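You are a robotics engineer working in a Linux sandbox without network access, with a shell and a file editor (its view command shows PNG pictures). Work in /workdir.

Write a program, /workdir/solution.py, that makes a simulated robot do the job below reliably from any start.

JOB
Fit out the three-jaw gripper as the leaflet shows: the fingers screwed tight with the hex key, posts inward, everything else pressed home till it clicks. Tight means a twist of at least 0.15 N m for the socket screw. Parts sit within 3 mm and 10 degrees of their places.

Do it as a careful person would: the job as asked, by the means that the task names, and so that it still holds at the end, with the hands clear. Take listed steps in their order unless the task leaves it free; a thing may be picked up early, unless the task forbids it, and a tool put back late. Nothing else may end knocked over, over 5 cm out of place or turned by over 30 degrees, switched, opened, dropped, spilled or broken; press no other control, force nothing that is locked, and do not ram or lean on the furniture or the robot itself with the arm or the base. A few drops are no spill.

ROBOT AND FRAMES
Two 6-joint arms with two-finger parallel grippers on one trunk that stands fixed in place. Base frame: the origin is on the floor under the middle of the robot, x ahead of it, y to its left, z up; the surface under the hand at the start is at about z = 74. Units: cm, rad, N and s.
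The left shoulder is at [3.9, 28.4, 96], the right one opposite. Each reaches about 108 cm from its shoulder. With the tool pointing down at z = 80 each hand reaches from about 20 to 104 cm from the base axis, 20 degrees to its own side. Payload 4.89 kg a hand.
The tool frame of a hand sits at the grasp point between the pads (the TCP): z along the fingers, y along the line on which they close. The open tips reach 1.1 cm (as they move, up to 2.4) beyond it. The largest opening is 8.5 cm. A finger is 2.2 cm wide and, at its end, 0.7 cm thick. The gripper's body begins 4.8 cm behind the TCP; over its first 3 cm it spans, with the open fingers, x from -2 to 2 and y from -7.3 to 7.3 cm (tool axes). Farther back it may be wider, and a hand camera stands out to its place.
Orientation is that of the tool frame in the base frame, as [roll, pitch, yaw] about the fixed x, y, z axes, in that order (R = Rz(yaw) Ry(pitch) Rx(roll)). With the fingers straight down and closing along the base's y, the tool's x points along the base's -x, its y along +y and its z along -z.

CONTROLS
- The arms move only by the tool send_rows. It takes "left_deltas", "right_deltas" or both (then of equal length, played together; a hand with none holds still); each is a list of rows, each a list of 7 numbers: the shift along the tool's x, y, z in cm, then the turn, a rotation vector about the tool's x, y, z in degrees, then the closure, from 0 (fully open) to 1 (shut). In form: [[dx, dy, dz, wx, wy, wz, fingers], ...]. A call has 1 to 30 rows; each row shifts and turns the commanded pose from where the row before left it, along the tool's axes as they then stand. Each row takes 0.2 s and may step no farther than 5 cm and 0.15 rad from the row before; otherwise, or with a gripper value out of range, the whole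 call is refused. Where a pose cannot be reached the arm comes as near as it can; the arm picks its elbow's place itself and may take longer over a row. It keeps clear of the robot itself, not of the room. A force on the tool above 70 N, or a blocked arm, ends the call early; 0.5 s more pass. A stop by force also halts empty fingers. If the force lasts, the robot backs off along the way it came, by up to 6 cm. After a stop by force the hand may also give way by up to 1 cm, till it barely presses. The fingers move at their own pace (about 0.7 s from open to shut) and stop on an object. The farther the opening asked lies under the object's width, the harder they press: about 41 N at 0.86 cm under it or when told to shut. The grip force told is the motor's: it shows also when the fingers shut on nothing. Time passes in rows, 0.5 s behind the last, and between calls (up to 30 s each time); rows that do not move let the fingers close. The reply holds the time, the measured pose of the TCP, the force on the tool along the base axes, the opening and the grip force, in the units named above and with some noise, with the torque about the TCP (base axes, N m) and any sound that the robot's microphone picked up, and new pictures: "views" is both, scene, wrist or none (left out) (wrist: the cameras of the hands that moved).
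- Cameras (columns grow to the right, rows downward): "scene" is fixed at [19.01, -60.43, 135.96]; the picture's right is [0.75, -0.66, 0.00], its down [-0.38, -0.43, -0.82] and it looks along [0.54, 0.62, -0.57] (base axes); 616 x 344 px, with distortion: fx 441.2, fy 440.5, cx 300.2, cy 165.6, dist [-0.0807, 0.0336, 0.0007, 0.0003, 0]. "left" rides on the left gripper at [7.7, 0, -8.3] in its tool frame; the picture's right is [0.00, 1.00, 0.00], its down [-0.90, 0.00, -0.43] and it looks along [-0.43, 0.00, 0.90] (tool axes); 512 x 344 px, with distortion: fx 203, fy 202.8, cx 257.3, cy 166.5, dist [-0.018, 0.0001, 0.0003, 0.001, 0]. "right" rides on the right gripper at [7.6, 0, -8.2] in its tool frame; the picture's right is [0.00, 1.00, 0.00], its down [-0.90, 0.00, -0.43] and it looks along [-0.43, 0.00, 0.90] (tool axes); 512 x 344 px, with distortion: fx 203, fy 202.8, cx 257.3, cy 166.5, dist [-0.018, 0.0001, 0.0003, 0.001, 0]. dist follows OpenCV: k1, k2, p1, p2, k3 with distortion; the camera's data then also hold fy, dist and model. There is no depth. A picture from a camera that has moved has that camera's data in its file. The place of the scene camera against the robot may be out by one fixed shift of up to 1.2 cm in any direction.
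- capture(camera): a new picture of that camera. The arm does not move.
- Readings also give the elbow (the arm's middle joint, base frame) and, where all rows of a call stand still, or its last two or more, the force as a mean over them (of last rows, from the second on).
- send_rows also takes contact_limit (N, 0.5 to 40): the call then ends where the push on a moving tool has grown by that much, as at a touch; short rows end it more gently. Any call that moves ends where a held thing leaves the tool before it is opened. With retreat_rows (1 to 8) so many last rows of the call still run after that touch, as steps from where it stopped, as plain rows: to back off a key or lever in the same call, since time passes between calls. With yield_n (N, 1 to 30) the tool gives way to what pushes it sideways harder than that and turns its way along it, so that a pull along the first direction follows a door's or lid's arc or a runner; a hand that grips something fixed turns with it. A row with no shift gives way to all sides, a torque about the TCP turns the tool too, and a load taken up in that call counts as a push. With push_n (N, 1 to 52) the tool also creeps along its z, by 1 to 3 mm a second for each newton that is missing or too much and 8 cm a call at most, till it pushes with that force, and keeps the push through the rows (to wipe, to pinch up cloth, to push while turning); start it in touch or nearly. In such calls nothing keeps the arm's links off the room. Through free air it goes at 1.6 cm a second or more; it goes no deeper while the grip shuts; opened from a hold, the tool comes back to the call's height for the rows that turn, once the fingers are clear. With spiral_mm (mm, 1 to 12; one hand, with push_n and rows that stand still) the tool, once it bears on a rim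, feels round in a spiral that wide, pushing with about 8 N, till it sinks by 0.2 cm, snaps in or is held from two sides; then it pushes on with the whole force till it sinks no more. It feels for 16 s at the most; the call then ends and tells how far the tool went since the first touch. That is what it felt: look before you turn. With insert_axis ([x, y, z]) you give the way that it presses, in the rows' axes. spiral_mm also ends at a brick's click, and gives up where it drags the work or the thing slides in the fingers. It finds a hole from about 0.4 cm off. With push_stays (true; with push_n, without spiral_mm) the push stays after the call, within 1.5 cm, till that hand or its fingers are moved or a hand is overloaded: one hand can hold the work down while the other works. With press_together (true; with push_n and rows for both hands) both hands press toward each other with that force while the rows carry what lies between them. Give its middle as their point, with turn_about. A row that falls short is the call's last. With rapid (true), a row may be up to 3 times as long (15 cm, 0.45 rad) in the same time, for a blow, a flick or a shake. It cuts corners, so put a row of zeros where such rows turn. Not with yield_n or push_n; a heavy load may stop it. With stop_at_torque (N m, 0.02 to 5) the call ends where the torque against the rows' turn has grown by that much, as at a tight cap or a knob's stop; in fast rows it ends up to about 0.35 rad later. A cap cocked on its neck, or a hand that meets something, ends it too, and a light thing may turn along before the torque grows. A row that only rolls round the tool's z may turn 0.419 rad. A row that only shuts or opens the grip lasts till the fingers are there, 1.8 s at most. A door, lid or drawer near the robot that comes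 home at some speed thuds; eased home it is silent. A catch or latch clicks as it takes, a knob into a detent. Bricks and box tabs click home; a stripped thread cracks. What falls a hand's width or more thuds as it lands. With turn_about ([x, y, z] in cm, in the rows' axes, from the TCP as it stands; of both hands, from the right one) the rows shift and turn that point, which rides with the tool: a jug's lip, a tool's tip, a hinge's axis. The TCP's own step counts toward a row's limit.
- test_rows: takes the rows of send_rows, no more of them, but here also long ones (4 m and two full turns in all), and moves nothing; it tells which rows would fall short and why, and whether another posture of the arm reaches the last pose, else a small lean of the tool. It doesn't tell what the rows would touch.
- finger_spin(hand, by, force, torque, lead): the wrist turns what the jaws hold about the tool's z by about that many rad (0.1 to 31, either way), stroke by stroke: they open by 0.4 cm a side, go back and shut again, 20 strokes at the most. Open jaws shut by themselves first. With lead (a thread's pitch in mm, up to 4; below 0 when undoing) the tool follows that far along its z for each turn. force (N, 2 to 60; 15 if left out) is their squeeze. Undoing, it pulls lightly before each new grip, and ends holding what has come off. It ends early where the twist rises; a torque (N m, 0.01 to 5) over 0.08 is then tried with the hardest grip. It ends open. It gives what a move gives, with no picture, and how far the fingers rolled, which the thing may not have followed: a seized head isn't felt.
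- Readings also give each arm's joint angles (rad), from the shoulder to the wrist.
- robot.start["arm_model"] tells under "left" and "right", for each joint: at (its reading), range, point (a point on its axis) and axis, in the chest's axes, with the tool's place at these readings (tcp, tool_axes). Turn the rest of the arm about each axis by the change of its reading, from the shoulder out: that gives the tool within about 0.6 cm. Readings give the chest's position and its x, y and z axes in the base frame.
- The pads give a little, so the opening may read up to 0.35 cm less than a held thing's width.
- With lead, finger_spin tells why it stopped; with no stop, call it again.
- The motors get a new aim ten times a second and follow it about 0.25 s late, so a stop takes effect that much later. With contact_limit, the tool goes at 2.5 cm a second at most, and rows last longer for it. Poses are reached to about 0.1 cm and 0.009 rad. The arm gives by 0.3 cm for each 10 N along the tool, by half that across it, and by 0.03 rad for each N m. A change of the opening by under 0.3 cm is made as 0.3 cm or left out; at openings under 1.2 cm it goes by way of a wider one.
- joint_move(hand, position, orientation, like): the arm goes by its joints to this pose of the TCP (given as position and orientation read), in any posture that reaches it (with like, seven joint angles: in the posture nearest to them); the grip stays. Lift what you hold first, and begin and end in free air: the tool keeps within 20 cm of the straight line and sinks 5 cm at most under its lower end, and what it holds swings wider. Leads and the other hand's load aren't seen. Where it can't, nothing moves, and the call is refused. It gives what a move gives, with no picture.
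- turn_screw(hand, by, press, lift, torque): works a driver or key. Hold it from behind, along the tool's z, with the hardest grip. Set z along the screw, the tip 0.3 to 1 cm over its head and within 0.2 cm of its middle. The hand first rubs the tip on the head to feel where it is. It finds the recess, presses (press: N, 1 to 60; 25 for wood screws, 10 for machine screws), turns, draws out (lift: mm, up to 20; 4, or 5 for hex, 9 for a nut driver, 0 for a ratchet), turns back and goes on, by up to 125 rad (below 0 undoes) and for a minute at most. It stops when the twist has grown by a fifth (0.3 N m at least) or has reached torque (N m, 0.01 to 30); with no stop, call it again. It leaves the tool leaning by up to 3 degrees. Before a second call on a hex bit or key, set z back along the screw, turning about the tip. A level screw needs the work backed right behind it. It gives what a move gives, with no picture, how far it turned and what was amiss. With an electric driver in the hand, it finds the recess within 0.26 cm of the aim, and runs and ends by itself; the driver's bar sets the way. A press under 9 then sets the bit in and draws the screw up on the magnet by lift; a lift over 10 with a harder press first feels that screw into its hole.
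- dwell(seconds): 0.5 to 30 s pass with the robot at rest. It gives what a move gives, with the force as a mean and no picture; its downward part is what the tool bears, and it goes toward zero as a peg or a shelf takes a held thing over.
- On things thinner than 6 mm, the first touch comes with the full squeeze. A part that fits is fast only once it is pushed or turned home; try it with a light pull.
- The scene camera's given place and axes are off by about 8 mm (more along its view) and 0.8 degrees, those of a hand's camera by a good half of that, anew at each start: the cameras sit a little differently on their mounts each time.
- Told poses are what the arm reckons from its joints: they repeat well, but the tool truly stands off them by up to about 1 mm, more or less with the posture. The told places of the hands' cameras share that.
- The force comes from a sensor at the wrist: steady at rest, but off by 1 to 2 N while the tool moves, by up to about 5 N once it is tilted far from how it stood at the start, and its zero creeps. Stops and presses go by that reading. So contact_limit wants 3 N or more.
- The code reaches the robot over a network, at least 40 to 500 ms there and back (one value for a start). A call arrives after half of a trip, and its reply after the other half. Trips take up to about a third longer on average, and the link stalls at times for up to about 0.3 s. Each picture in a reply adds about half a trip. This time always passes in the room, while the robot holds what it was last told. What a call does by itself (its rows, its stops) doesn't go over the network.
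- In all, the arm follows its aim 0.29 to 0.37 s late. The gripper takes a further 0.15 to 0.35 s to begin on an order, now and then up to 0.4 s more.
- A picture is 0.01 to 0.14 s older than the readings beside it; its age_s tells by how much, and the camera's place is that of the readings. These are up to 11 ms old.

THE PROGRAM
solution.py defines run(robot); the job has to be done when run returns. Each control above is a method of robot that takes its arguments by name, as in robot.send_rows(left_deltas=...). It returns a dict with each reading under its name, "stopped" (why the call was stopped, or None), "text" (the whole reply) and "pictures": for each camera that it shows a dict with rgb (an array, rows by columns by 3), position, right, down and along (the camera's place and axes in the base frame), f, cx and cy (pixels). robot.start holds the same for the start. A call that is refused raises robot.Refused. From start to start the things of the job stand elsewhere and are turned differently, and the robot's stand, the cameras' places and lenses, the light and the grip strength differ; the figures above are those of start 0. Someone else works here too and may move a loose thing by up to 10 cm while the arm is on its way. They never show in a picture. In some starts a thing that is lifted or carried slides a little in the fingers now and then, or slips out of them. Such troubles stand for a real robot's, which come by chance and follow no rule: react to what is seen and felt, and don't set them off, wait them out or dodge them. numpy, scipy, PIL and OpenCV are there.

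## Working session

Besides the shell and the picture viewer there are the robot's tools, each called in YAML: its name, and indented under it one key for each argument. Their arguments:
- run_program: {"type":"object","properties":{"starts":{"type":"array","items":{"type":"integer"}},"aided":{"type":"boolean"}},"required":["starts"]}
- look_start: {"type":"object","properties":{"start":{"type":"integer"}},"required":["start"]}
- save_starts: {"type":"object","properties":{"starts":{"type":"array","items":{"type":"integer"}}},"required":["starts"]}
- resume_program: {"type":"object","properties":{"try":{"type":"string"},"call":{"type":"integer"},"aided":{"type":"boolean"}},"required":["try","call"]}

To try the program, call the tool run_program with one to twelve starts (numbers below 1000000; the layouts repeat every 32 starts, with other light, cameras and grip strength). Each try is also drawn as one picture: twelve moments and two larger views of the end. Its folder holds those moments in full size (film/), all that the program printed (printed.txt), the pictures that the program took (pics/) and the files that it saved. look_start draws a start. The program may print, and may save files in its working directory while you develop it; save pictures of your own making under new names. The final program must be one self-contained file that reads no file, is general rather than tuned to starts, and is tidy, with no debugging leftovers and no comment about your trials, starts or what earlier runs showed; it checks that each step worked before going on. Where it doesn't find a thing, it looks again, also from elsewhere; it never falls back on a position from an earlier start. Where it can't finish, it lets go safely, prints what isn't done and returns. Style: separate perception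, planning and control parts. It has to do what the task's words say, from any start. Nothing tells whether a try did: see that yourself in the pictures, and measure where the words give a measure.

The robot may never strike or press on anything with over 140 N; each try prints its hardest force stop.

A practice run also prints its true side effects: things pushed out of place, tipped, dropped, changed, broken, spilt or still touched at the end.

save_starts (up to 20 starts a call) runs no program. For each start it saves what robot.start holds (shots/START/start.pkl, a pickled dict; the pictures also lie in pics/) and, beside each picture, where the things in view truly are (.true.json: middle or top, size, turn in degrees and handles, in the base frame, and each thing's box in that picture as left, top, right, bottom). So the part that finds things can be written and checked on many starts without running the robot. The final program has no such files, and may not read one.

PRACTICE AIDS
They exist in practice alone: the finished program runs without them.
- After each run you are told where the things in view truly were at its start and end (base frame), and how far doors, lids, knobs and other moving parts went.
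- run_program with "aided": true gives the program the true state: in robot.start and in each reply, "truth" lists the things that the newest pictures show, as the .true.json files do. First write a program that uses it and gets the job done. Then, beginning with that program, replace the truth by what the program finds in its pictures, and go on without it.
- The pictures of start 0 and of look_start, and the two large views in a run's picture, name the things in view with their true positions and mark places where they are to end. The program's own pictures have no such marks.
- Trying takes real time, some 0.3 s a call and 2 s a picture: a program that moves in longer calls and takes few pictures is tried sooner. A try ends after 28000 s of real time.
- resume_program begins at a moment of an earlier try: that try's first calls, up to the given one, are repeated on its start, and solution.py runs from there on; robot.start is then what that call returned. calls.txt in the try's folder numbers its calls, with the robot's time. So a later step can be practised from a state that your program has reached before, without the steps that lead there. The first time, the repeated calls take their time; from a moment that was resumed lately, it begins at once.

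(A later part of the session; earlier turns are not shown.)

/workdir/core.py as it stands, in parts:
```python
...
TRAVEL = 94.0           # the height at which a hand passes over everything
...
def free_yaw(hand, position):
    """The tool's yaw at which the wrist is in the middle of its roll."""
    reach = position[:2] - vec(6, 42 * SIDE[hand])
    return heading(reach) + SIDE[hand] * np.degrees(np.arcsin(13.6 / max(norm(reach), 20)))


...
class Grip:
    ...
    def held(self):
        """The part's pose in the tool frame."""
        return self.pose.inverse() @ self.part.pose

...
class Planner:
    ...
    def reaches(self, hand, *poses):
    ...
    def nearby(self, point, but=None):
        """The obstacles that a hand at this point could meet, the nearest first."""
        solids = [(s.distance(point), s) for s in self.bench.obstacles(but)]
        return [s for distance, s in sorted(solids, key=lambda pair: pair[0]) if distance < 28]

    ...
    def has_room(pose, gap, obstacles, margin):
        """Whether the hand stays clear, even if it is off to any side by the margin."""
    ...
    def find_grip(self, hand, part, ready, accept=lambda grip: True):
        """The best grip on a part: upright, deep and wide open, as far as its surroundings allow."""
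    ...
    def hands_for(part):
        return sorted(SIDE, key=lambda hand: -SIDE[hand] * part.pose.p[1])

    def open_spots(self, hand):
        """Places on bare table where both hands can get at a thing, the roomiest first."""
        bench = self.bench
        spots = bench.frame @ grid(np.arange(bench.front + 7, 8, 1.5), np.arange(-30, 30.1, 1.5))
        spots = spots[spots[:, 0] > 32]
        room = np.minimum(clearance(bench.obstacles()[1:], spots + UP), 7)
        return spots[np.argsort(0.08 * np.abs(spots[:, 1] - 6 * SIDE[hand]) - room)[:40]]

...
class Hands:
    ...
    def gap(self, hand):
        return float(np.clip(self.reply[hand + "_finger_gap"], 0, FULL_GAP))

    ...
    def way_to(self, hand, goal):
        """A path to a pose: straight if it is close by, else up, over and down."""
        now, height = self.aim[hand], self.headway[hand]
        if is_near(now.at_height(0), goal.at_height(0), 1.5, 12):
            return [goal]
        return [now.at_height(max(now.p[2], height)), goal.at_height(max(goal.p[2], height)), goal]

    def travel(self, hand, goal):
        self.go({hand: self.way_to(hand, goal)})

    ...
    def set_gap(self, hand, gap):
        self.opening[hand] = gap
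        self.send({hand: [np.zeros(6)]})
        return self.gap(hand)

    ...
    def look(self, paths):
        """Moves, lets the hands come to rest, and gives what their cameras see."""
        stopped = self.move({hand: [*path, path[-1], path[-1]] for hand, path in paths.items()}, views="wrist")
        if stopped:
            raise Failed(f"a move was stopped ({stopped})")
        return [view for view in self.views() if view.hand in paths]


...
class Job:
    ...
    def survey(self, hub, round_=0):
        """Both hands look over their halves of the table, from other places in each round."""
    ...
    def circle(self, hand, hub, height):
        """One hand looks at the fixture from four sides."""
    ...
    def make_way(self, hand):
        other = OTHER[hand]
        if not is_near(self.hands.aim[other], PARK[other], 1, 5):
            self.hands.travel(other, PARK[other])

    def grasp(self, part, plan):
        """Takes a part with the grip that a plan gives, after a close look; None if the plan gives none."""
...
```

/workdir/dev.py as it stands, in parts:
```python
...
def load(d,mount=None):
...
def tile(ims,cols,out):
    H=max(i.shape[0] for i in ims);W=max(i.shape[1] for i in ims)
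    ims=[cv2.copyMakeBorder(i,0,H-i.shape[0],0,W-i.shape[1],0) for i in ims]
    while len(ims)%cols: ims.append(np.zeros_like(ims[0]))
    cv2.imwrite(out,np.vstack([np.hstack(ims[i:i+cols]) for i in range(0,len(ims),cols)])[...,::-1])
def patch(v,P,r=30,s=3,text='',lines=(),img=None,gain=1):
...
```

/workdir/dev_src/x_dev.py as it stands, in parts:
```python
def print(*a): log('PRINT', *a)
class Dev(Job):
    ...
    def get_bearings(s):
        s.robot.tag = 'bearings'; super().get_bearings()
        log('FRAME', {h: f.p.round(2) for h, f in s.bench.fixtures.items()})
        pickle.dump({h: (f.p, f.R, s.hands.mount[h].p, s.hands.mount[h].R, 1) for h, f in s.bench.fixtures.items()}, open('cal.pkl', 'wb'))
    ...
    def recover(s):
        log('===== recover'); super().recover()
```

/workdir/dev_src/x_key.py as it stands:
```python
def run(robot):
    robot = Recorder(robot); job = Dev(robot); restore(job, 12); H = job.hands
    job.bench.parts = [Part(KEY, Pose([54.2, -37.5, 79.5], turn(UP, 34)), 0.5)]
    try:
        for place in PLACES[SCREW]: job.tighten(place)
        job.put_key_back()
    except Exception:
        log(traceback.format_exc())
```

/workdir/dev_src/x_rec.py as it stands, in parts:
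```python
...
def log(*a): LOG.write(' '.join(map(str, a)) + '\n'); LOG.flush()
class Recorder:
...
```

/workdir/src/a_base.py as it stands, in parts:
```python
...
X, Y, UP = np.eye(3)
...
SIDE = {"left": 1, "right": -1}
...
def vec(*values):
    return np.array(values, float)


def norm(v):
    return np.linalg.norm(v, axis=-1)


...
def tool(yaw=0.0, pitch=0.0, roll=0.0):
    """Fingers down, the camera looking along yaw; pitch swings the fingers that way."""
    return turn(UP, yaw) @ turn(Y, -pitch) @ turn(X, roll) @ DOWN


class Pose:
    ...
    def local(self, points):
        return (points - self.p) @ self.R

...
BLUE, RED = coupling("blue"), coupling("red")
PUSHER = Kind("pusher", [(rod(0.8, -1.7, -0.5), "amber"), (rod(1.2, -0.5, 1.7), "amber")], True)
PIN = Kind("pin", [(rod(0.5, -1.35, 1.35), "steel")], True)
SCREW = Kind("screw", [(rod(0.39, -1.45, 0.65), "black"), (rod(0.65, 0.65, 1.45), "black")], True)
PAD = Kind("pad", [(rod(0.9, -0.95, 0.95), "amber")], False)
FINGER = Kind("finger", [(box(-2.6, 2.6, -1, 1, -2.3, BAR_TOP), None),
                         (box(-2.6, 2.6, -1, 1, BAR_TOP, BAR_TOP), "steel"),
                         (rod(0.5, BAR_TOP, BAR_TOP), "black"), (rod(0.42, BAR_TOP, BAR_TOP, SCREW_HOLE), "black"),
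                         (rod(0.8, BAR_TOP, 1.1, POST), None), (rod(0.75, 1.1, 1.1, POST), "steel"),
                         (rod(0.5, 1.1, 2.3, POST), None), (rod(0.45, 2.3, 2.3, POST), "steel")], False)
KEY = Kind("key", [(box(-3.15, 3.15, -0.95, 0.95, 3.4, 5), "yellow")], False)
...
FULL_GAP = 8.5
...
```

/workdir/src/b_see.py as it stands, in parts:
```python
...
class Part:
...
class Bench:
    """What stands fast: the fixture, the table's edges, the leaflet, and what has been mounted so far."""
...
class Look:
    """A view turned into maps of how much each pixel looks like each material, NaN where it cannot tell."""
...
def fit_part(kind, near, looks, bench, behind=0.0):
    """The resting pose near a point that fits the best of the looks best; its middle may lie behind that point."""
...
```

```bash
cd /workdir && cat t_plan.py | head -60; cat t_det.py | head -50; cat build.py; ls dev_src
```

```text
from t_det import *
ALL=pickle.load(open('allp.pkl','rb')); HUB=pickle.load(open('hubs.pkl','rb'))
LEAF=pickle.load(open('leaf.pkl','rb'))
DET=pickle.load(open('det.pkl','rb'))
def scene(n):
    B=Bench.__new__(Bench); h=HUB[n]; h=vec(47.5+5*round((h[0]-47.5)/5),2+5*round((h[1]-2)/5),74)
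    B.frame=Pose(h); B.fixtures={k:B.frame for k in SIDE}; B.front,B.back,B.left,B.right=-26.5,25,59.5,-60.5; B.mounted=[]; B.parts=[]
    slab = box(0, 33, -21.5, 21.5, -0.8, 0.3).placed(Pose(R=turn(Y, -55)))
    B.leaflet=placed([slab, box(-0.2, 20, -22, 22, 0, 0.6)], B.frame@Pose([15,0,0]))
    if n in LEAF: B.leaflet=[Solid(Pose(p,R),h) for p,R,h in LEAF[n]]
    for name,L in ALL.items():
        k=kind_of({'name':name})
        for t in L if k else []:
            if t[0]!=n: continue
            if k.lies:
                p=resting(k,B,t[1],t[2],t[4]+180)
                if abs(p.p[2]-t[3])>0.15 or abs(t[5]-90)>15: p=Pose(t[1:4],turn(UP,t[4]+180)@turn(Y,t[5]))
            else: p=Pose(t[1:4],turn(UP,t[4]))
            B.parts.append(Part(k,p,0.5))
    if n in DET: B.parts=[Part(NAME[k.split()[0]],Pose(p,R),q) for k,p,R,q in DET[n][1]]; B.frame=Pose(*DET[n][0]); B.fixtures={k:B.frame for k in SIDE}
    return B,Planner(B,pickle.load(open(f'shots/{n}/start.pkl','rb')))
if __name__=='__main__':
  for n in map(int,sys.argv[1:]):
    B,P=scene(n); t0=time.time(); out=[]
    for p in list(B.parts):
        if clearance(TOWER,B.frame.local(p.pose.p))<5:
            B.mounted=[Part(k,B.frame@pl) for k in list(PLACES)[:list(PLACES).index(p.kind)+1] for pl in PLACES[k]]; keep=B.parts; B.parts=[]
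            ok=any(P.find_grip(h,p,True) for h in SIDE); B.mounted=[]; B.parts=keep
            if ok: continue
            g=P.any_grip(p); d=f'{p.kind.name[:3]}@{B.frame.local(p.pose.p).round(1)[:2]}'
            B.parts.remove(p)
            if g is None: out.append('EARLY '+d+f' yaw{heading(p.axis):.0f} NO GRIP'); continue
            q=P.lay_down_pose(g.hand,p.kind,g.held,g.opening); B.parts.append(Part(p.kind,q@g.held))
            out.append('early '+d+f' lean{np.degrees(np.arccos(-g.pose.R[2,2])):.0f} w{g.width:.1f}+{g.opening-g.width:.1f}')
    for kind,places in PLACES.items():
        for place in places:
            c=[p for p in B.parts if p.kind is kind]
            if not c: out.append(kind.name+' missing'); B.mounted.append(Part(kind,B.frame@place)); continue
            p=c[0]; t1=time.time()
            g=next(filter(None,(P.ready_grip(h,p,place) for h in P.hands_for(p))),None)
            d=f'{kind.name[:3]}@{B.frame.local(p.pose.p).round().astype(int)[:2]}'
            if g is None:
                g=P.any_grip(p)
                if g is None: out.append(d+' NO GRIP')
                else:
                    B.parts.remove(p); q=P.lay_down_pose(g.hand,kind,g.held,g.opening); B.parts.append(p)
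                    out.append(d+f' reloc {g.hand[0]} lean{np.degrees(np.arccos(-g.pose.R[2,2])):.0f} w{g.width:.1f}+{g.opening-g.width:.1f}')
            elif g.hand!=P.hands_for(p)[0]:
                out.append(d+f' {g.hand[0]}{"!" if g.hand!=P.hands_for(p)[0] else ""} lean{np.degrees(np.arccos(-g.pose.R[2,2])):.0f} +{g.opening-g.width:.1f}')
            if g and kind.lies and g.ready:
                a,b=P.meeting(g.hand,kind,g.held)
                if P.arms[g.hand].spine(a) is None or P.arms[OTHER[g.hand]].spine(b) is None: out.append('NO MEETING')
            B.parts.remove(p); B.mounted.append(Part(kind,B.frame@place))
    print(n,B.frame.p[:2],'%.0fs'%(time.time()-t0),' | '.join(out))
from dev import *
WANT={KEY:1,BLUE:1,RED:1,PUSHER:1,PAD:3,FINGER:3,PIN:3,SCREW:3}
NAME={'key':KEY,'blue':BLUE,'red':RED,'pusher':PUSHER,'pad':PAD,'finger':FINGER,'pin':PIN,'screw':SCREW}
def kind_of(t):
    w=t['name'].split(); return NAME.get(w[-1]) or (NAME.get(w[0]) if w[-1]=='coupling' else None)
def err(p,T):
    t=min([t for t in T if kind_of(t) is p.kind],key=lambda t:norm(vec(*t['centre'])-p.pose.p))
    e=p.pose.p-t['centre']; y=wrap(heading(-p.axis if p.kind.lies else p.pose.R[:,0])-t['yaw'])
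    if p.kind in (PIN,KEY): y=wrap(2*y)/2
    if p.kind is PAD: y=0
    if p.kind is SCREW and abs(abs(y)-60)<7: y=abs(y)-60
    return e,y,t
def setup(d):
    V,F,M,OK=calibrated(d); S=[v for v in V if v.tag=='survey']; B=Bench(F,S)
    return V,B,[Look(v,B) for v in V if v.tag in('survey','calib')]
if __name__=='__main__':
  for d in DIRS:
    if sys.argv[1:] and d.split('start')[1] not in sys.argv[1:]: continue
    t0=time.time(); V,B,L=setup(d); T=truths(V); t1=time.time()
    P=find_parts(L,B,WANT); le=B.frame.inverse()@B.leaflet[1].pose
    print(d[-7:],'t %.1f %.1f'%(t1-t0,time.time()-t1),len(P),' '.join(f'{p.kind.name[:3]}{p.quality:.2f}' for p in P))
    print('        rejected:',' '.join(f'{p.kind.name[:3]}{p.quality:.2f}@{B.frame.local(p.pose.p)[:2].round().astype(int)}' for p in DEBUG if p not in P and p.quality>0)); DEBUG.clear()
    for p in P:
        e,y,t=err(p,T)
        if norm(e)>0.25 or abs(y)>8: print('     ',p.kind.name,B.frame.local(p.pose.p).round(1),'q%.2f'%p.quality,e.round(2),round(y),t['tilt'],round(np.degrees(np.arccos(p.axis[2]))))
import sys,glob
# build.py [extra files] -> solution.py ; always also writes core.py (without extras)
core=''.join(open(f).read() for f in sorted(glob.glob('/workdir/src/[a-z]_*.py')))
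open('/workdir/core.py','w').write(core)
if len(sys.argv)>1:
    open('/workdir/solution.py','w').write(core+''.join('\n\n'+open(f).read() for f in sys.argv[1:] if f!='final'))
x_all.py
x_collect.py
x_dev.py
x_job.py
x_key.py
x_reach.py
x_rec.py
x_state.py
```

```bash
cd /workdir && cat >> dev.py <<'E'
def loaded(d):
    V,mount=load(d); C=pickle.load(open(d+'/cal.pkl','rb'))
    for h in SIDE: mount[h].p,mount[h].R=C[h][2:4]
    F={h:Pose(*C[h][:2]) for h in SIDE}
    return V,Bench(F,[v for v in V if 1<=v.i<=4])
NAME={'key':KEY,'blue':BLUE,'red':RED,'pusher':PUSHER,'pad':PAD,'finger':FINGER,'pin':PIN,'screw':SCREW}
def kind_of(t):
    w=t['name'].split(); return NAME.get(w[-1]) or (NAME.get(w[0]) if w[-1]=='coupling' else None)
E
cat > t1.py <<'E'
from dev import *
ims=[]
for s,n,P in ((2,27,(57,-2.3,74.5)),(8,255,(37.7,20.8,74.5)),(20,51,(58.3,34.2,74.8)),(9,15,(38.6,-9.8,75.3)),(6,79,(64.3,6.3,74.8))):
    V,B=loaded(f'runs/023_start{s}')
    v=[v for v in V if v.n==n][0]; ims.append(patch(v,P,50,3,f'{s} #{n}'))
    w=[v for v in V if v.n>n]
    near=lambda v:[ (t['name'],t['centre'],t['tilt'],t['yaw']) for t in v.truth if norm(vec(*t['centre'])-P)<10 and kind_of(t)]
    print(s,near(v)); 
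    print('   ->',[x for x in {str(x) for u in w[:8] for x in near(u)} if x not in map(str,near(v))])
    if s==9:
        L=Look(v,B); m=np.nan_to_num(L.maps['black'],nan=0.0); im=np.dstack([m*255,m*255,np.isnan(L.maps['black'])*120+m*135]); ims.append(patch(v,P,50,3,'black',img=im))
        print(fit_part(SCREW,vec(*P),[L],B).quality)
tile(ims,3,'v/a.png')
E
python3 t1.py
```

```text
2 [('gripper finger', [54.8, -10.6, 76.3], 0, 149.0), ('dowel pin', [56.9, -2.3, 74.5], 90, 24.0)]
   -> ["('dowel pin', [56.8, 4.9, 74.5], 90, -40.0)"]
8 [('dowel pin', [37.8, 21.0, 74.5], 90, 166.0), ('socket screw', [43.4, 15.0, 74.5], 81, 51.0)]
   -> ["('dowel pin', [32.9, 26.7, 74.5], 90, -14.0)"]
20 [('red air coupling', [58.4, 34.1, 74.8], 90, 95.0), ('dowel pin', [52.4, 34.4, 74.5], 90, -118.0)]
   -> ["('red air coupling', [57.7, 39.4, 74.8], 90, 84.0)"]
9 [('brass pusher', [32.6, -13.8, 75.2], 90, 133.0), ('blue air coupling', [39.8, -15.0, 74.8], 90, 33.0), ('socket screw', [38.6, -9.8, 75.3], 81, 59.0)]
   -> []
0.08497451567968409
6 [('red air coupling', [64.4, 6.3, 74.8], 90, 19.0)]
   -> ["('red air coupling', [64.2, 6.2, 74.8], 90, -163.0)"]
```

View /workdir/v/a.png

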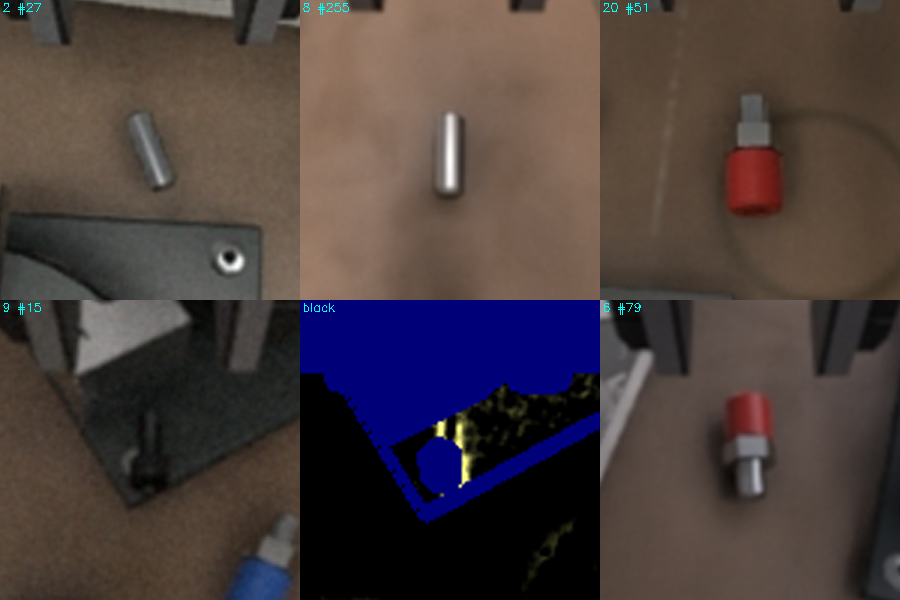

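```bash
cd /workdir && cat > dev_src/x_drop.py <<'E'
def run(robot):
    robot = Recorder(robot); job = Dev(robot); H = job.hands
    rng = np.random.default_rng(int(abs(robot.start['left_position'][0]) * 100))
    try:
        job.get_bearings(); B, P = job.bench, job.planner
        todo = [p for k in (FINGER, PAD, PUSHER, BLUE, RED, SCREW, PIN, KEY) for p in [q for q in B.parts if q.kind is k][:3 if k in (FINGER, PAD) else 1]]
        for i, part in enumerate(todo):
            try:
                kind = part.kind
                grip = job.grasp(part, (lambda p: P.find_grip('right', p, True)) if kind is KEY else P.any_grip)
                if grip is None: continue
                hand = grip.hand
                spots = [s for s in P.open_spots(hand) if B.frame.local(s)[0] > -19] or P.open_spots(hand)
                spot = spots[rng.integers(min(12, len(spots)))]
                lean = (rng.uniform(-55, 30), rng.uniform(-30, 30)) if i % 2 else (0, 0)
                z = rng.uniform(84, 93) + 5 * (kind is KEY)
                H.travel(hand, Pose([*spot[:2], z], tool(free_yaw(hand, spot) + 45 * SIDE[hand], *lean)))
                H.set_gap(hand, H.gap(hand) + 1.0); del job.held[hand]; H.headway[hand] = TRAVEL
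                robot.tag = 'dropped'; H.opening[hand] = FULL_GAP
                H.look({hand: [Pose([*spot[:2], 99], tool(free_yaw(hand, spot)))]})
                known = [p.pose.p for p in B.parts]
                new = [t for t in robot.truth if kind_of(t) is kind and min(norm(vec(*t['centre']) - k) for k in known) > 0.7]
                log('DROP', kind.name, 'from', np.round(B.frame.local(vec(*spot[:2], z)), 1), np.round(lean), [(np.round(B.frame.local(vec(*t['centre'])), 1), t['tilt'], t['yaw']) for t in new])
                for t in new[:1]:
                    B.parts.append(Part(kind, Pose(t['centre']), 0.5))
            except job.troubles as e:
                log('PRINT', e); job.held.clear(); job.recover()
        robot.tag = 'search'; hub = B.frame.p; seen = []
        for v in (job.survey(hub), job.circle('left', hub, 90.5)): pass
        T = []
        for line in records_truth(robot): pass
    except Exception:
        log(traceback.format_exc())
E
python3 - <<'E'
s=open('/workdir/dev_src/x_drop.py').read()
a=s.index("        T = []"); b=s.index("    except Exception")
s=s[:a]+'''        robot.tag = 'close'
        for part in [p for p in B.parts if p.quality == 0.5]:
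            for hand in P.hands_for(part):
                pose = Pose(part.pose.p + 9.5 * UP, tool(free_yaw(hand, part.pose.p) + rng.uniform(-90, 90)))
                if P.reaches(hand, pose) and P.has_room(pose, 4, P.nearby(pose.p, part), 1):
                    job.make_way(hand); H.opening[hand] = 4; H.look({hand: H.way_to(hand, pose)}); break
'''+s[b:]
open('/workdir/dev_src/x_drop.py','w').write(s)
E
python3 build.py dev_src/x_rec.py dev_src/x_dev.py dev_src/x_drop.py; python3 -c "import solution"
```

```text
(no output)
```

run_program:
  starts: [1,3,4,5,12,13,18,19]
  aided: true

```text
start 1: the program ran to its end; ended at 450 s after 138 calls; force stops 0; side effects: gr finger on the floor; picture: runs/024_start1/film.png
truly, at the start (base frame, cm): gripper finger middle [63.8, -19.3, 76.3], turned -88.0 degrees; gripper finger middle [41.1, -13.4, 76.3], turned 75.0 degrees; gripper finger middle [49.4, -18.2, 76.3], turned -36.0 degrees; brass pusher middle [65.1, 35.0, 75.2], turned 171.0 degrees; blue air coupling middle [58.0, 7.9, 74.8], turned -128.0 degrees; red air coupling middle [45.7, 22.9, 74.8], turned -22.0 degrees; dowel pin middle [68.2, 9.3, 74.5], turned -159.0 degrees; dowel pin middle [72.3, -12.2, 74.5], turned 40.0 degrees; dowel pin middle [51.3, 8.8, 74.5], turned 153.0 degrees; socket screw middle [42.1, -4.7, 74.5], turned 126.0 degrees; socket screw middle [71.1, 22.2, 74.5], turned 141.0 degrees; socket screw middle [50.2, 30.6, 74.5], turned 110.0 degrees; orange finger pad middle [63.1, 8.9, 74.9], turned 130.0 degrees; orange finger pad middle [51.1, -27.3, 74.9], turned 112.0 degrees; orange finger pad middle [71.6, -28.8, 74.9], turned 113.0 degrees; tee-handle hex key middle [55.0, -37.5, 79.5],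 turned 35.0 degrees
truly, at the end (base frame, cm): gripper finger middle [60.0, -17.8, 76.3], turned 127.0 degrees; gripper finger middle [46.3, -11.5, 74.9], turned -25.0 degrees; brass pusher middle [54.2, -22.8, 75.2], turned -95.0 degrees; blue air coupling middle [62.7, 9.2, 74.8], turned -34.0 degrees; dowel pin middle [68.6, -22.5, 74.5], turned -82.0 degrees; dowel pin middle [72.3, -12.2, 74.5], turned 40.0 degrees; dowel pin middle [51.8, 9.4, 74.5], turned 63.0 degrees; socket screw middle [46.4, -1.1, 74.5], turned -82.0 degrees; socket screw middle [71.1, 22.2, 74.5], turned 141.0 degrees; socket screw middle [50.2, 30.6, 74.5], turned 110.0 degrees; orange finger pad middle [46.0, 17.7, 75.2], turned -60.0 degrees; orange finger pad middle [51.4, -11.9, 74.9], turned 144.0 degrees; orange finger pad middle [44.5, 4.5, 74.9], turned 121.0 degrees; tee-handle hex key middle [51.3, -18.9, 79.0], turned -168.0 degrees; key holder middle [55.0, -37.5, 76.2], turned -55.0 degrees; coupling holder middle [53.0, 20.8, 74.6], turned -90.0 degrees

start 3: the program ran to its end; ended at 390 s after 128 calls; force stops 0; side effects: gr dowel on the floor; gr pad on the floor; picture: runs/024_start3/film.png
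truly, at the start (base frame, cm): gripper finger middle [65.9, -11.6, 76.3], turned -114.0 degrees; gripper finger middle [41.8, 2.2, 76.3], turned 41.0 degrees; gripper finger middle [51.8, -10.2, 76.3], turned -29.0 degrees; brass pusher middle [51.2, -19.1, 75.2], turned 131.0 degrees; blue air coupling middle [68.0, 35.5, 74.8], turned 173.0 degrees; red air coupling middle [56.4, 34.5, 74.8], turned 26.0 degrees; dowel pin middle [34.9, 6.8, 74.5], turned -88.0 degrees; dowel pin middle [67.1, 27.5, 74.5], turned -50.0 degrees; dowel pin middle [63.0, 37.2, 74.5], turned -160.0 degrees; socket screw middle [36.8, 20.5, 74.5], turned 94.0 degrees; socket screw middle [43.2, 15.5, 74.5], turned 137.0 degrees; socket screw middle [40.2, 24.9, 74.5], turned -5.0 degrees; orange finger pad middle [68.3, 8.7, 74.9], turned -150.0 degrees; orange finger pad middle [37.7, 11.6, 74.9], turned 9.0 degrees; orange finger pad middle [40.3, -15.2, 74.9], turned 26.0 degrees; screw holder middle [59.0, 23.5, 74.8], turned -90.0 degrees
truly, at the end (base frame, cm): gripper finger middle [57.9, -13.2, 76.3], turned 152.0 degrees; gripper finger middle [37.8, 2.9, 74.9], turned -120.0 degrees; gripper finger middle [69.7, -18.4, 74.9], turned -158.0 degrees; brass pusher middle [43.1, -19.2, 75.7], turned -26.0 degrees; blue air coupling middle [56.9, -27.3, 74.8], turned 89.0 degrees; red air coupling middle [76.6, -25.2, 74.8], turned 95.0 degrees; socket screw middle [36.8, 20.5, 74.5], turned 94.0 degrees; socket screw middle [43.2, 15.5, 74.5], turned 137.0 degrees; socket screw middle [40.2, 24.9, 74.5], turned -5.0 degrees; orange finger pad middle [40.9, -8.5, 74.9], turned -163.0 degrees; orange finger pad middle [54.4, -19.5, 74.9], turned -159.0 degrees; tee-handle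 hex key middle [48.3, -21.4, 76.0], turned -91.0 degrees; key holder middle [54.2, -37.5, 76.2], turned -56.0 degrees; coupling holder middle [48.0, 25.8, 74.6], turned -90.0 degrees; screw holder middle [59.0, 23.5, 74.8], turned -90.0 degrees; stores carton middle [89.9, -29.8, 78.4], turned -95.0 degrees

start 4: the program ran to its end; ended at 379 s after 139 calls; force stops 0; side effects: none; picture: runs/024_start4/film.png
truly, at the start (base frame, cm): gripper finger middle [57.8, -36.9, 76.3], turned -81.0 degrees; gripper finger middle [34.9, -18.4, 76.3], turned 176.0 degrees; gripper finger middle [34.7, -6.3, 76.3], turned -109.0 degrees; brass pusher middle [46.3, -15.3, 75.2], turned 106.0 degrees; blue air coupling middle [45.6, 34.2, 74.8], turned 76.0 degrees; red air coupling middle [38.1, 3.2, 74.8], turned -50.0 degrees; dowel pin middle [31.8, 29.3, 74.5], turned -73.0 degrees; dowel pin middle [46.5, 9.9, 74.5], turned 133.0 degrees; dowel pin middle [59.6, 3.4, 75.3], turned -90.0 degrees; socket screw middle [58.1, 33.0, 74.5], turned 89.0 degrees; socket screw middle [48.2, 28.6, 74.5], turned -9.0 degrees; socket screw middle [64.4, 24.0, 74.5], turned -107.0 degrees; orange finger pad middle [66.4, -31.1, 74.9], turned 175.0 degrees; orange finger pad middle [39.3, -4.0, 74.9], turned -123.0 degrees; orange finger pad middle [48.6, -32.4, 74.9], turned 152.0 degrees; tee-handle hex key middle [38.5, -28.9, 79.5], turned -28.0 degrees
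truly, at the end (base frame, cm): gripper finger middle [37.0, -13.3, 74.9], turned 72.0 degrees; gripper finger middle [34.9, -18.4, 76.3], turned 176.0 degrees; gripper finger middle [55.5, -20.1, 74.9], turned -111.0 degrees; brass pusher middle [35.8, -4.6, 75.2], turned 74.0 degrees; blue air coupling middle [8.4, 16.0, 5.4], turned -168.0 degrees; red air coupling middle [44.4, 12.8, 75.8], turned -158.0 degrees; dowel pin middle [31.8, 29.3, 74.5], turned -73.0 degrees; dowel pin middle [46.5, 9.9, 74.5], turned 133.0 degrees; dowel pin middle [36.8, 13.2, 74.5], turned 50.0 degrees; socket screw middle [34.1, -1.1, 74.5], turned 153.0 degrees; socket screw middle [48.2, 28.6, 74.5], turned -9.0 degrees; socket screw middle [64.4, 24.0, 74.5], turned -107.0 degrees; orange finger pad middle [35.8, 21.6, 74.9], turned 139.0 degrees; orange finger pad middle [29.5, 1.1, 74.9], turned -147.0 degrees; orange finger pad middle [55.4, -30.0, 74.9], turned 93.0 degrees; tee-handle hex key middle [42.2, -23.4, 75.0], turned -78.0 degrees

start 5: the program ran to its end; ended at 387 s after 136 calls; force stops 0; side effects: none; picture: runs/024_start5/film.png
truly, at the start (base frame, cm): gripper finger middle [63.0, -32.2, 76.3], turned 31.0 degrees; gripper finger middle [49.6, -16.6, 76.3], turned 167.0 degrees; gripper finger middle [62.3, -8.2, 76.3], turned 104.0 degrees; brass pusher middle [44.6, 11.4, 75.2], turned -68.0 degrees; blue air coupling middle [55.5, 22.4, 74.8], turned 37.0 degrees; red air coupling middle [80.2, 37.7, 74.8], turned -65.0 degrees; dowel pin middle [70.9, 26.8, 74.5], turned 51.0 degrees; dowel pin middle [71.9, -10.0, 74.5], turned -173.0 degrees; dowel pin middle [40.6, 35.6, 74.5], turned 94.0 degrees; socket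 screw middle [77.2, 31.1, 74.5], turned -126.0 degrees; socket screw middle [47.1, -6.5, 74.5], turned 157.0 degrees; socket screw middle [44.6, 4.7, 74.5], turned -93.0 degrees; orange finger pad middle [57.2, -8.8, 74.9], turned 139.0 degrees; orange finger pad middle [52.4, -9.9, 74.9], turned 14.0 degrees; orange finger pad middle [70.3, -6.2, 74.9], turned -125.0 degrees; tee-handle hex key middle [50.9, -29.9, 79.5], turned 28.0 degrees
truly, at the end (base frame, cm): gripper finger middle [73.2, -16.5, 74.9], turned 56.0 degrees; gripper finger middle [42.8, -18.4, 74.9], turned 50.0 degrees; gripper finger middle [63.9, -11.5, 76.5], turned 141.0 degrees; blue air coupling middle [38.8, 19.1, 74.8], turned -56.0 degrees; red air coupling middle [49.2, 10.7, 74.8], turned -88.0 degrees; dowel pin middle [47.4, 6.4, 74.5], turned 108.0 degrees; dowel pin middle [71.9, -10.0, 74.5], turned -173.0 degrees; dowel pin middle [40.6, 35.6, 74.5], turned 94.0 degrees; socket screw middle [77.2, 31.1, 74.5], turned -126.0 degrees; socket screw middle [45.4, -7.7, 74.5], turned 0.0 degrees; orange finger pad middle [57.5, -41.2, 74.9], turned -54.0 degrees; orange finger pad middle [53.4, -15.4, 74.9], turned -24.0 degrees; orange finger pad middle [64.9, -22.2, 74.9], turned -85.0 degrees; tee-handle hex key middle [52.3, 0.5, 76.2], turned -128.0 degrees; key holder middle [50.9, -29.9, 76.2], turned -62.0 degrees; coupling holder middle [53.0, 30.7, 74.6], turned -90.0 degrees

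start 12: the program ran to its end; ended at 380 s after 141 calls; force stops 0; side effects: gr air blue on the floor; picture: runs/024_start12/film.png
truly, at the start (base frame, cm): gripper finger middle [49.7, -18.4, 76.3], turned 162.0 degrees; gripper finger middle [43.4, -1.5, 76.3], turned -55.0 degrees; gripper finger middle [45.8, -26.3, 76.3], turned 133.0 degrees; brass pusher middle [47.6, -7.5, 75.2], turned 165.0 degrees; blue air coupling middle [52.0, 9.3, 74.8], turned -14.0 degrees; red air coupling middle [61.0, 7.2, 74.8], turned -157.0 degrees; dowel pin middle [71.6, 20.2, 74.5], turned -177.0 degrees; dowel pin middle [67.4, -16.7, 74.5], turned -170.0 degrees; dowel pin middle [73.0, 2.9, 74.5], turned 80.0 degrees; socket screw middle [60.7, 35.8, 74.5], turned 108.0 degrees; socket screw middle [72.8, -8.2, 74.5], turned 124.0 degrees; socket screw middle [69.2, -6.1, 75.3], turned 100.0 degrees; orange finger pad middle [52.9, -30.0, 74.9], turned 80.0 degrees; orange finger pad middle [67.6, 8.6, 74.9], turned 3.0 degrees; orange finger pad middle [52.7, -36.2, 74.9], turned 0.0 degrees; tee-handle hex key middle [65.2, -38.9, 79.5], turned -32.0 degrees
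truly, at the end (base frame, cm): gripper finger middle [47.5, -19.8, 74.9], turned 142.0 degrees; gripper finger middle [68.9, -19.2, 74.9], turned -58.0 degrees; gripper finger middle [65.8, -13.7, 74.9], turned -86.0 degrees; brass pusher middle [44.4, 1.4, 75.2], turned 80.0 degrees; blue air coupling middle [24.7, -59.3, 0.8], turned -122.0 degrees; red air coupling middle [51.6, 10.4, 74.8], turned 10.0 degrees; dowel pin middle [71.6, 20.2, 74.5], turned -177.0 degrees; dowel pin middle [67.7, -16.4, 74.5], turned 103.0 degrees; dowel pin middle [44.5, 12.1, 74.5], turned 114.0 degrees; socket screw middle [46.2, -26.1, 74.5], turned -144.0 degrees; socket screw middle [69.2, -6.1, 75.3], turned 100.0 degrees; orange finger pad middle [56.7, -18.7, 74.9], turned 32.0 degrees; orange finger pad middle [74.9, 7.6, 74.9], turned 8.0 degrees; orange finger pad middle [65.1, -19.9, 74.9], turned 176.0 degrees; coupling holder middle [53.0, 20.8, 74.6], turned -90.0 degrees; screw holder middle [64.0, 18.5, 74.8], turned -90.0 degrees

start 13: the program ran to its end; ended at 408 s after 141 calls; force stops 0; side effects: none; picture: runs/024_start13/film.png
truly, at the start (base frame, cm): gripper finger middle [48.4, -19.5, 76.3], turned -69.0 degrees; gripper finger middle [29.5, -20.2, 76.3], turned -180.0 degrees; gripper finger middle [40.8, -16.6, 76.3], turned -121.0 degrees; brass pusher middle [51.3, 32.2, 75.2], turned 54.0 degrees; blue air coupling middle [39.2, 37.5, 74.8], turned 31.0 degrees; red air coupling middle [45.9, 7.5, 74.8], turned 2.0 degrees; dowel pin middle [27.9, -6.7, 74.5], turned 143.0 degrees; dowel pin middle [61.8, 28.7, 74.5], turned -172.0 degrees; dowel pin middle [56.5, 22.4, 74.5], turned -135.0 degrees; socket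 screw middle [29.1, -1.7, 74.5], turned 106.0 degrees; socket screw middle [33.8, 3.7, 74.5], turned 81.0 degrees; socket screw middle [54.9, -16.2, 74.5], turned 111.0 degrees; orange finger pad middle [33.7, -2.7, 74.9], turned 173.0 degrees; orange finger pad middle [50.1, -40.5, 74.9], turned -6.0 degrees; orange finger pad middle [31.7, -14.7, 74.9], turned 155.0 degrees; gripper leaflet middle [73.1, -4.1, 87.3], turned -81.0 degrees
truly, at the end (base frame, cm): gripper finger middle [47.7, -19.9, 74.9], turned -92.0 degrees; gripper finger middle [31.0, -28.0, 74.9], turned 126.0 degrees; gripper finger middle [34.1, -20.5, 74.9], turned 48.0 degrees; brass pusher middle [36.9, 10.5, 75.2], turned -72.0 degrees; blue air coupling middle [41.7, 11.6, 74.8], turned 85.0 degrees; dowel pin middle [27.9, -6.7, 74.5], turned 143.0 degrees; dowel pin middle [30.8, 11.5, 74.5], turned 104.0 degrees; socket screw middle [29.1, -1.7, 74.5], turned 106.0 degrees; socket screw middle [33.8, 3.7, 74.5], turned 81.0 degrees; socket screw middle [36.5, -20.9, 74.5], turned 16.0 degrees; orange finger pad middle [30.9, -16.8, 74.9], turned -127.0 degrees; orange finger pad middle [39.7, -25.3, 74.9], turned -108.0 degrees; orange finger pad middle [50.9, -29.4, 74.9], turned 125.0 degrees; coupling holder middle [38.0, 20.8, 74.6], turned -90.0 degrees; screw holder middle [49.0, 18.5, 74.8], turned -90.0 degrees; tee-handle hex key middle [36.4, -41.0, 75.0], turned -113.0 degrees

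start 18: the program ran to its end; ended at 396 s after 140 calls; force stops 0; side effects: gr air blue on the floor; picture: runs/024_start18/film.png
truly, at the start (base frame, cm): gripper finger middle [79.9, -0.9, 76.3], turned 24.0 degrees; gripper finger middle [84.8, -18.2, 76.3], turned -47.0 degrees; gripper finger middle [72.2, -2.1, 76.3], turned 161.0 degrees; brass pusher middle [86.9, 11.2, 75.2], turned -32.0 degrees; blue air coupling middle [90.6, 38.9, 74.8], turned -152.0 degrees; red air coupling middle [68.4, 50.2, 74.8], turned 49.0 degrees; dowel pin middle [61.5, 3.0, 74.5], turned 68.0 degrees; dowel pin middle [86.0, 24.2, 74.5], turned 98.0 degrees; dowel pin middle [70.8, 23.0, 74.5], turned -54.0 degrees; socket screw middle [84.7, 18.0, 75.1], turned 77.0 degrees; socket screw middle [88.7, 17.4, 74.5], turned 158.0 degrees; socket screw middle [57.5, 28.4, 74.5], turned -154.0 degrees; orange finger pad middle [57.7, -15.2, 74.9], turned 108.0 degrees; orange finger pad middle [63.6, 9.1, 74.9], turned -180.0 degrees; orange finger pad middle [71.9, -9.8, 74.9], turned -28.0 degrees; tee-handle hex key middle [62.6, -22.2, 79.5], turned -4.0 degrees
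truly, at the end (base frame, cm): gripper finger middle [88.9, 5.0, 74.9], turned -176.0 degrees; gripper finger middle [58.1, -9.8, 76.3], turned 38.0 degrees; gripper finger middle [81.4, -1.4, 74.9], turned -72.0 degrees; brass pusher middle [73.1, -23.8, 75.2], turned -8.0 degrees; blue air coupling middle [33.1, 20.3, 0.8], turned 97.0 degrees; red air coupling middle [78.4, 22.6, 74.8], turned -61.0 degrees; dowel pin middle [61.5, 3.0, 74.5], turned 68.0 degrees; dowel pin middle [58.3, 11.3, 74.5], turned -69.0 degrees; dowel pin middle [70.8, 23.0, 74.5], turned -54.0 degrees; socket screw middle [84.7, 18.0, 75.1], turned 77.0 degrees; socket screw middle [65.1, 2.3, 75.4], turned 167.0 degrees; socket screw middle [57.5, 28.4, 74.5], turned -154.0 degrees; orange finger pad middle [70.8, -3.1, 74.9], turned -158.0 degrees; orange finger pad middle [51.4, 14.5, 74.9], turned -72.0 degrees; orange finger pad middle [100.7, -22.4, 74.9], turned -151.0 degrees; coupling holder middle [68.0, 35.8, 74.6], turned -90.0 degrees

start 19: the program ran to its end; ended at 461 s after 143 calls; force stops 0; side effects: gr key on the floor; picture: runs/024_start19/film.png
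truly, at the start (base frame, cm): gripper finger middle [34.1, -21.2, 76.3], turned 41.0 degrees; gripper finger middle [56.9, -18.4, 76.3], turned 82.0 degrees; gripper finger middle [50.9, -31.3, 76.3], turned -64.0 degrees; brass pusher middle [38.7, -11.5, 75.2], turned 94.0 degrees; blue air coupling middle [37.8, 11.5, 74.8], turned 13.0 degrees; red air coupling middle [54.5, 5.8, 75.1], turned 137.0 degrees; dowel pin middle [33.4, 24.7, 74.5], turned 61.0 degrees; dowel pin middle [38.7, 5.6, 74.5], turned -19.0 degrees; dowel pin middle [48.3, 17.4, 74.5], turned 135.0 degrees; socket screw middle [49.9, 29.8, 74.5], turned 74.0 degrees; socket screw middle [46.1, 8.5, 74.5], turned -162.0 degrees; socket screw middle [64.0, 25.5, 74.5], turned -74.0 degrees; orange finger pad middle [30.2, -9.7, 74.9], turned 83.0 degrees; orange finger pad middle [60.6, 5.4, 74.9], turned -73.0 degrees; orange finger pad middle [45.9, -17.3, 74.9], turned 152.0 degrees; tee-handle hex key middle [43.0, -26.6, 79.5], turned 34.0 degrees
truly, at the end (base frame, cm): gripper finger middle [35.7, -6.1, 76.5], turned -47.0 degrees; gripper finger middle [62.5, -23.0, 74.9], turned 141.0 degrees; gripper finger middle [48.6, -26.7, 74.9], turned 92.0 degrees; brass pusher middle [52.4, -19.3, 75.2], turned 55.0 degrees; blue air coupling middle [28.1, 4.1, 74.8], turned -67.0 degrees; red air coupling middle [28.6, 12.9, 74.8], turned -71.0 degrees; dowel pin middle [37.9, 14.2, 74.5], turned -72.0 degrees; dowel pin middle [38.7, 5.6, 74.5], turned -19.0 degrees; dowel pin middle [48.3, 17.4, 74.5], turned 135.0 degrees; socket screw middle [49.9, 29.8, 74.5], turned 74.0 degrees; socket screw middle [34.9, 1.2, 74.5], turned -151.0 degrees; socket screw middle [64.0, 25.5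, 74.5], turned -74.0 degrees; orange finger pad middle [36.1, -19.2, 74.9], turned 118.0 degrees; orange finger pad middle [53.0, -12.5, 74.9], turned 129.0 degrees; orange finger pad middle [63.0, -34.4, 74.9], turned -104.0 degrees; coupling holder middle [43.0, 20.8, 74.6], turned -90.0 degrees
```

```bash
cd /workdir; grep -h "^DROP\|^PRINT\|Error" runs/024_*/log.txt | sed 's/array//g; s/  */ /g' | sort -k2,2 -s | cut -c1-130; cat > t1.py <<'E'
from dev import *
ims=[]
for d in sorted(glob.glob('runs/024_*')):
    V,B=loaded(d)
    for v in V:
        if v.tag!='close': continue
        t=min([t for t in v.truth if kind_of(t)],key=lambda t:norm(vec(*t['centre'])[:2]-v.tool.p[:2]))
        if kind_of(t) is PAD: ims.append(patch(v,t['centre'],25,3,f"{d[-2:]} t{t['tilt']} y{t['yaw']:.0f}"))
tile(ims,7,'v/a.png')
E
python3 t1.py
```

```text
PRINT a move was stopped (stopped in row 4 (right hand): the held thing left the tool; the commanded pose is now the measured one)
DROP blue coupling from [-16.5 13.5 17.2] [-52. -21.] [(([-37.8, -56.3, -73.2]), 90, -122.0)]
DROP blue coupling from [-15. 12. 14.9] [-21. -2.] [(([-5.8, 14.6, 0.8]), 90, 85.0)]
DROP blue coupling from [-18. 9. 12.9] [-13. 16.] [(([-44.4, 8.3, -73.2]), 90, 97.0)]
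DROP blue coupling from [-16.5 15. 11.9] [-34. 3.] [(([-24.4, 7. , 0.8]), 90, -67.0)]
DROP blue coupling from [ 7.5 -28.5 13.8] [4. 2.] [(([ -0.7, -29.3, 0.8]), 90, 89.0)]
DROP blue coupling from [-16.5 15. 13.9] [-47. -19.] [(([-44.2, 19.2, -68.6]), 90, 41.0)]
DROP blue coupling from [-16.5 13.5 16.6] [-15. 28.] [(([-23.7, 12.1, 0.8]), 90, -56.0)]
DROP finger from [ 0. -16.5 14.7] [0 0] [(([ -2.5, -14.8, 2.3]), 0, 126.0)]
DROP finger from [-18. 7.5 18.3] [-20. 23.] [(([-22.9, 13.1, -73.1]), 96, 84.0)]
DROP finger from [-18. -12. 12.] [0 0] [(([-16.2, -8.3, 0.9]), 96, -26.0)]
DROP finger from [ -1.5 -19.5 15.3] [0 0] [(([ 6.4, -16.2, 0.9]), 96, -58.0)]
DROP finger from [ -1.5 -22.5 10.6] [-33. 16.] [(([ 3.3, -10.5, 0.9]), 96, -85.0)]
DROP finger from [-15. -13.5 14.5] [0 0] [(([-15. , -16.8, 0.9]), 96, 142.0)]
DROP finger from [ -3. -16.5 18. ] [ 5. -15.] [(([ 0.2, -16.9, 0.9]), 96, -92.0), (([-12.7, -19.4, 0.9]), 96, 41.0)]
DROP finger from [-15. -21. 15.5] [0 0] [(([-16.5, -25. , 0.9]), 96, 126.0), (([-13.3, -17.3, 0.9]), 96, 55.0)]
DROP finger from [-18. -18. 12.8] [0 0] [(([-19.4, -21.8, 2.3]), 0, 38.0)]
DROP finger from [ 7.5 -18. 18.6] [16. 29.] [(([11.4, -6.9, 0.9]), 96, -176.0)]
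DROP finger from [ 1.5 -18. 18.7] [0 0] [(([ 3.9, -13.3, 0.9]), 96, -72.0)]
DROP finger from [-16.5 3. 13.3] [0 0] [(([-16.8, -3.2, 2.5]), 96, -47.0)]
DROP finger from [ 6. -15. 15.9] [24. 27.] [(([ 10. , -20. , 0.9]), 96, 141.0)]
DROP finger from [ 1.5 -16.5 11.9] [0 0] [(([ -3.9, -23.7, 0.9]), 96, 92.0)]
DROP finger from [ 0. -16.5 11. ] [0 0] [(([ 12.1, -20.4, 0.9]), 96, -158.0)]
DROP finger from [-16.5 1.5 10.9] [ 2. 13.] [(([-19.7, 0.9, 0.9]), 96, -120.0)]
DROP finger from [ 3. -16.5 13.2] [0 0] [(([ 0.2, -15.2, 2.3]), 0, 151.0)]
DROP finger from [ -0. -19.5 15.3] [0 0] [(([ 2.9, -17.1, 0.9]), 96, -111.0)]
DROP finger from [-18. -6. 17.7] [-24. 13.] [(([-15.6, -10.3, 0.9]), 96, 72.0)]
DROP finger from [ -1.5 -22.5 12.1] [0 0] [(([ 1.5, -18.5, 2.5]), 96, 141.0)]
DROP finger from [ -3. -28.5 12.8] [25. 4.] [(([ 10.8, -23.4, 0.9]), 96, 56.0)]
DROP finger from [-18. -22.5 16.6] [0 0] [(([-19.6, -25.4, 0.9]), 96, 50.0)]
DROP key from [-18. -16.5 15.4] [-39. 2.] [(([-11.2, -15.9, 5. ]), 180, -168.0)]
DROP key from [ -1.5 -22.5 22. ] [19. 12.] []
DROP key from [ -9. -30. 15.2] [ 16. -27.] []
DROP key from [ -0. -21. 16.8] [ -3. -12.] []
DROP key from [-13.5 -25.5 21.3] [12. -2.] []
DROP key from [-15. -30. 17.8] [-24. -1.] [(([ -9.3, -23.4, 2. ]), 70, -91.0)]
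DROP key from [ -7.5 -15. 22.9] [-2. 24.] [(([-10.4, -20.4, 1. ]), 90, -78.0)]
DROP key from [ -7.5 -15. 19.1] [-38. -11.] [(([-10.2, -6.5, 2.2]), 97, -128.0)]
DROP pad from [-18. 15. 14.2] [-41. -28.] [(([-16.4, 20.7, 1.2]), 135, -60.0)]
DROP pad from [-18. 7.5 17.2] [0 0] [(([-18. , 7.5, 0.9]), 0, 121.0)]
DROP pad from [-18. -18. 14.8] [14. 20.] [(([-11.1, -8.9, 0.9]), 90, 144.0)]
DROP pad from [ -4.5 -21. 11.2] [0 0] [(([12.4, 10.6, 0.9]), 0, 8.0), (([ -4.6, -16.2, 0.9]), 90, 2.0)]
DROP pad from [ -6. -15. 12.3] [-30. -0.] [(([ -5.8, -15.7, 0.9]), 180, 32.0), (([ 2.6, -16.9, 0.9]), 90, 176.0)]
DROP pad from [-12. -16.5 18.7] [14. -2.] [(([ 3.4, -26.4, 0.9]), 90, 125.0)]
DROP pad from [-15. -15. 15.4] [0 0] [(([-16.6, -13.8, 0.9]), 90, -127.0)]
DROP pad from [-10.5 -16.5 16.7] [ 5. -10.] [(([ -7.8, -22.3, 0.9]), 0, -108.0)]
DROP pad from [ -6. -16.5 18. ] [19. 18.] [(([ 23.2, -34.3, 0.9]), 90, -151.0)]
DROP pad from [ -6. -16.5 11.2] [0 0] [(([ -6.7, -15. , 0.9]), 90, -158.0)]
DROP pad from [-18. 6. 10.8] [-16. 3.] [(([-26.1, 2.5, 0.9]), 89, -72.0)]
DROP pad from [-15. -16.5 10.2] [ 26. -26.] [(([-16.4, -16.3, 0.9]), 90, 118.0)]
DROP pad from [ 3. -15. 15.1] [0 0] [(([ 0.5, -9.5, 0.9]), 180, 129.0)]
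DROP pad from [ 6. -30. 12.3] [ 4. 18.] [(([ 10.5, -31.4, 0.9]), 90, -104.0)]
DROP pad from [-16.5 -7.5 14.8] [-5. 3.] [(([ 2.4, -25.8, -73.1]), 90, -13.0)]
DROP pad from [-16.5 -10.5 17.5] [0 0] [(([-16.6, -10.5, 0.9]), 0, -163.0)]
DROP pad from [-15. -21. 15.3] [-44. 22.] [(([ -3.2, -21.5, 0.9]), 90, -159.0)]
DROP pad from [-18. 16.5 16.3] [ -9. -14.] [(([-16.7, 24.6, 0.9]), 0, 139.0)]
DROP pad from [ 4.5 -27. 10.8] [0 0] [(([ 2.7, -27. , 0.9]), 90, 93.0)]
DROP pad from [-18. -4.5 16.3] [-4. 11.] [(([-23.1, 4.2, 0.9]), 90, -147.0)]
DROP pad from [ -3. -27. 13.1] [26. 9.] [(([ 2.5, -29.2, 0.9]), 180, -85.0)]
DROP pad from [ -9. -22.5 18.4] [0 0] [(([ -9. , -22.4, 0.9]), 0, -24.0)]
DROP pad from [ -4.5 -28.5 13.5] [-29. -20.] [(([ -4.9, -48.2, 0.9]), 90, -54.0)]
DROP pin from [ 6. -19.5 10.4] [0 0] [(([ 6.1, -19.5, 0.5]), 90, -82.0), (([-10.6, 12.4, 0.5]), 90, 63.0)]
DROP pin from [-18. 15. 11.7] [0 0] [(([-18. , 15.1, 0.5]), 90, 114.0)]
DROP pin from [-15. 15. 16.8] [0 0] [(([-16.7, 14.5, 0.5]), 90, 104.0)]
DROP pin from [-18. -0. 13.4] [0 0] [(([-19.2, -0.7, 0.5]), 90, -69.0)]
DROP pin from [-16.5 16.5 10.3] [0 0] [(([-14.6, 17.1, 0.5]), 90, -72.0)]
DROP pin from [-16.5 15. 12.3] [0 0] [(([-15.7, 16.2, 0.5]), 90, 50.0)]
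DROP pin from [-18. -1.5 13.5] [0 0] [(([-15.1, -0.6, 0.5]), 90, 108.0)]
DROP pusher from [-12. -19.5 12.6] [0 0] [(([ -8.3, -19.8, 1.2]), 90, -95.0)]
DROP pusher from [-18. 4.5 17.5] [0 0] [(([-18.1, 4.4, 1.2]), 90, 80.0)]
DROP pusher from [-10.5 13.5 10.1] [0 0] [(([-10.6, 13.5, 1.2]), 90, -72.0)]
DROP pusher from [ -1.5 -22.5 18.8] [0 0] [(([ -4.4, -35.7, 1.2]), 90, -8.0)]
DROP pusher from [ 0. -16.5 16. ] [0 0] [(([ -0.1, -16.3, 1.2]), 90, 55.0)]
DROP pusher from [-18. -19.5 14.4] [0 0] [(([-14.5, -21.5, 1.7]), 180, -39.0)]
DROP pusher from [-16.5 -1.5 15.8] [0 0] [(([-16.8, -1.6, 1.2]), 90, 74.0)]
DROP pusher from [-18. 13.5 18.5] [0 0] [(([-6.5, 27.6, 1.2]), 90, 7.0)]
DROP red coupling from [-16.5 -16.5 16.8] [0 0] [(([ -2.8, -26.9, 0.8]), 90, 23.0)]
DROP red coupling from [-18. 18. 10.1] [0 0] [(([-10.9, 13.4, 0.8]), 90, 10.0)]
DROP red coupling from [ 7.5 12. 14.5] [0 0] [(([10.1, 17.9, 0.8]), 90, -99.0)]
DROP red coupling from [-18. 3. 16.3] [0 0] [(([ 0.9, 10.7, 0.8]), 90, -61.0)]
DROP red coupling from [-16.5 15. 10.1] [0 0] [(([-23.9, 15.8, 0.8]), 90, -71.0)]
DROP red coupling from [ 7.5 -30. 12. ] [0 0] [(([ 19. , -27.2, 0.8]), 90, 95.0)]
DROP red coupling from [-16.5 13.5 12.3] [0 0] [(([-8.1, 15.8, 1.8]), 180, -158.0)]
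DROP red coupling from [-16.5 10.5 13.6] [0 0] [(([-13.3, 3.7, 0.8]), 90, -88.0)]
DROP screw from [-16.5 -0. 12. ] [-41. -29.] [(([-16.1, 1.9, 0.5]), 81, -82.0)]
DROP screw from [-16.5 -7.5 16.2] [23. -6.] [(([-16.3, -23.1, 0.5]), 81, -144.0)]
DROP screw from [-10.5 -16.5 10.3] [11. -3.] [(([-11. , -17.9, 0.5]), 81, 16.0)]
DROP screw from [-18. -1.5 14.1] [ 6. -19.] [(([-12.4, -9.7, 1.4]), 180, 167.0)]
DROP screw from [-18. 13.5 17.2] [-25. -15.] [(([-17.6, 4.1, 0.5]), 81, -151.0)]
DROP screw from [-16.5 10.5 13.2] [ 8. -10.] [(([-18.5, 1.9, 0.5]), 81, 153.0)]
DROP screw from [-18. -1.5 14. ] [-25. -5.] [(([-43.8, -6.6, -68.9]), 81, -36.0)]
PRINT something is in the way of the finger
PRINT the fingers did not close on the blue coupling
PRINT the fingers did not close on the pad
PRINT the screw is not where it was seen
```

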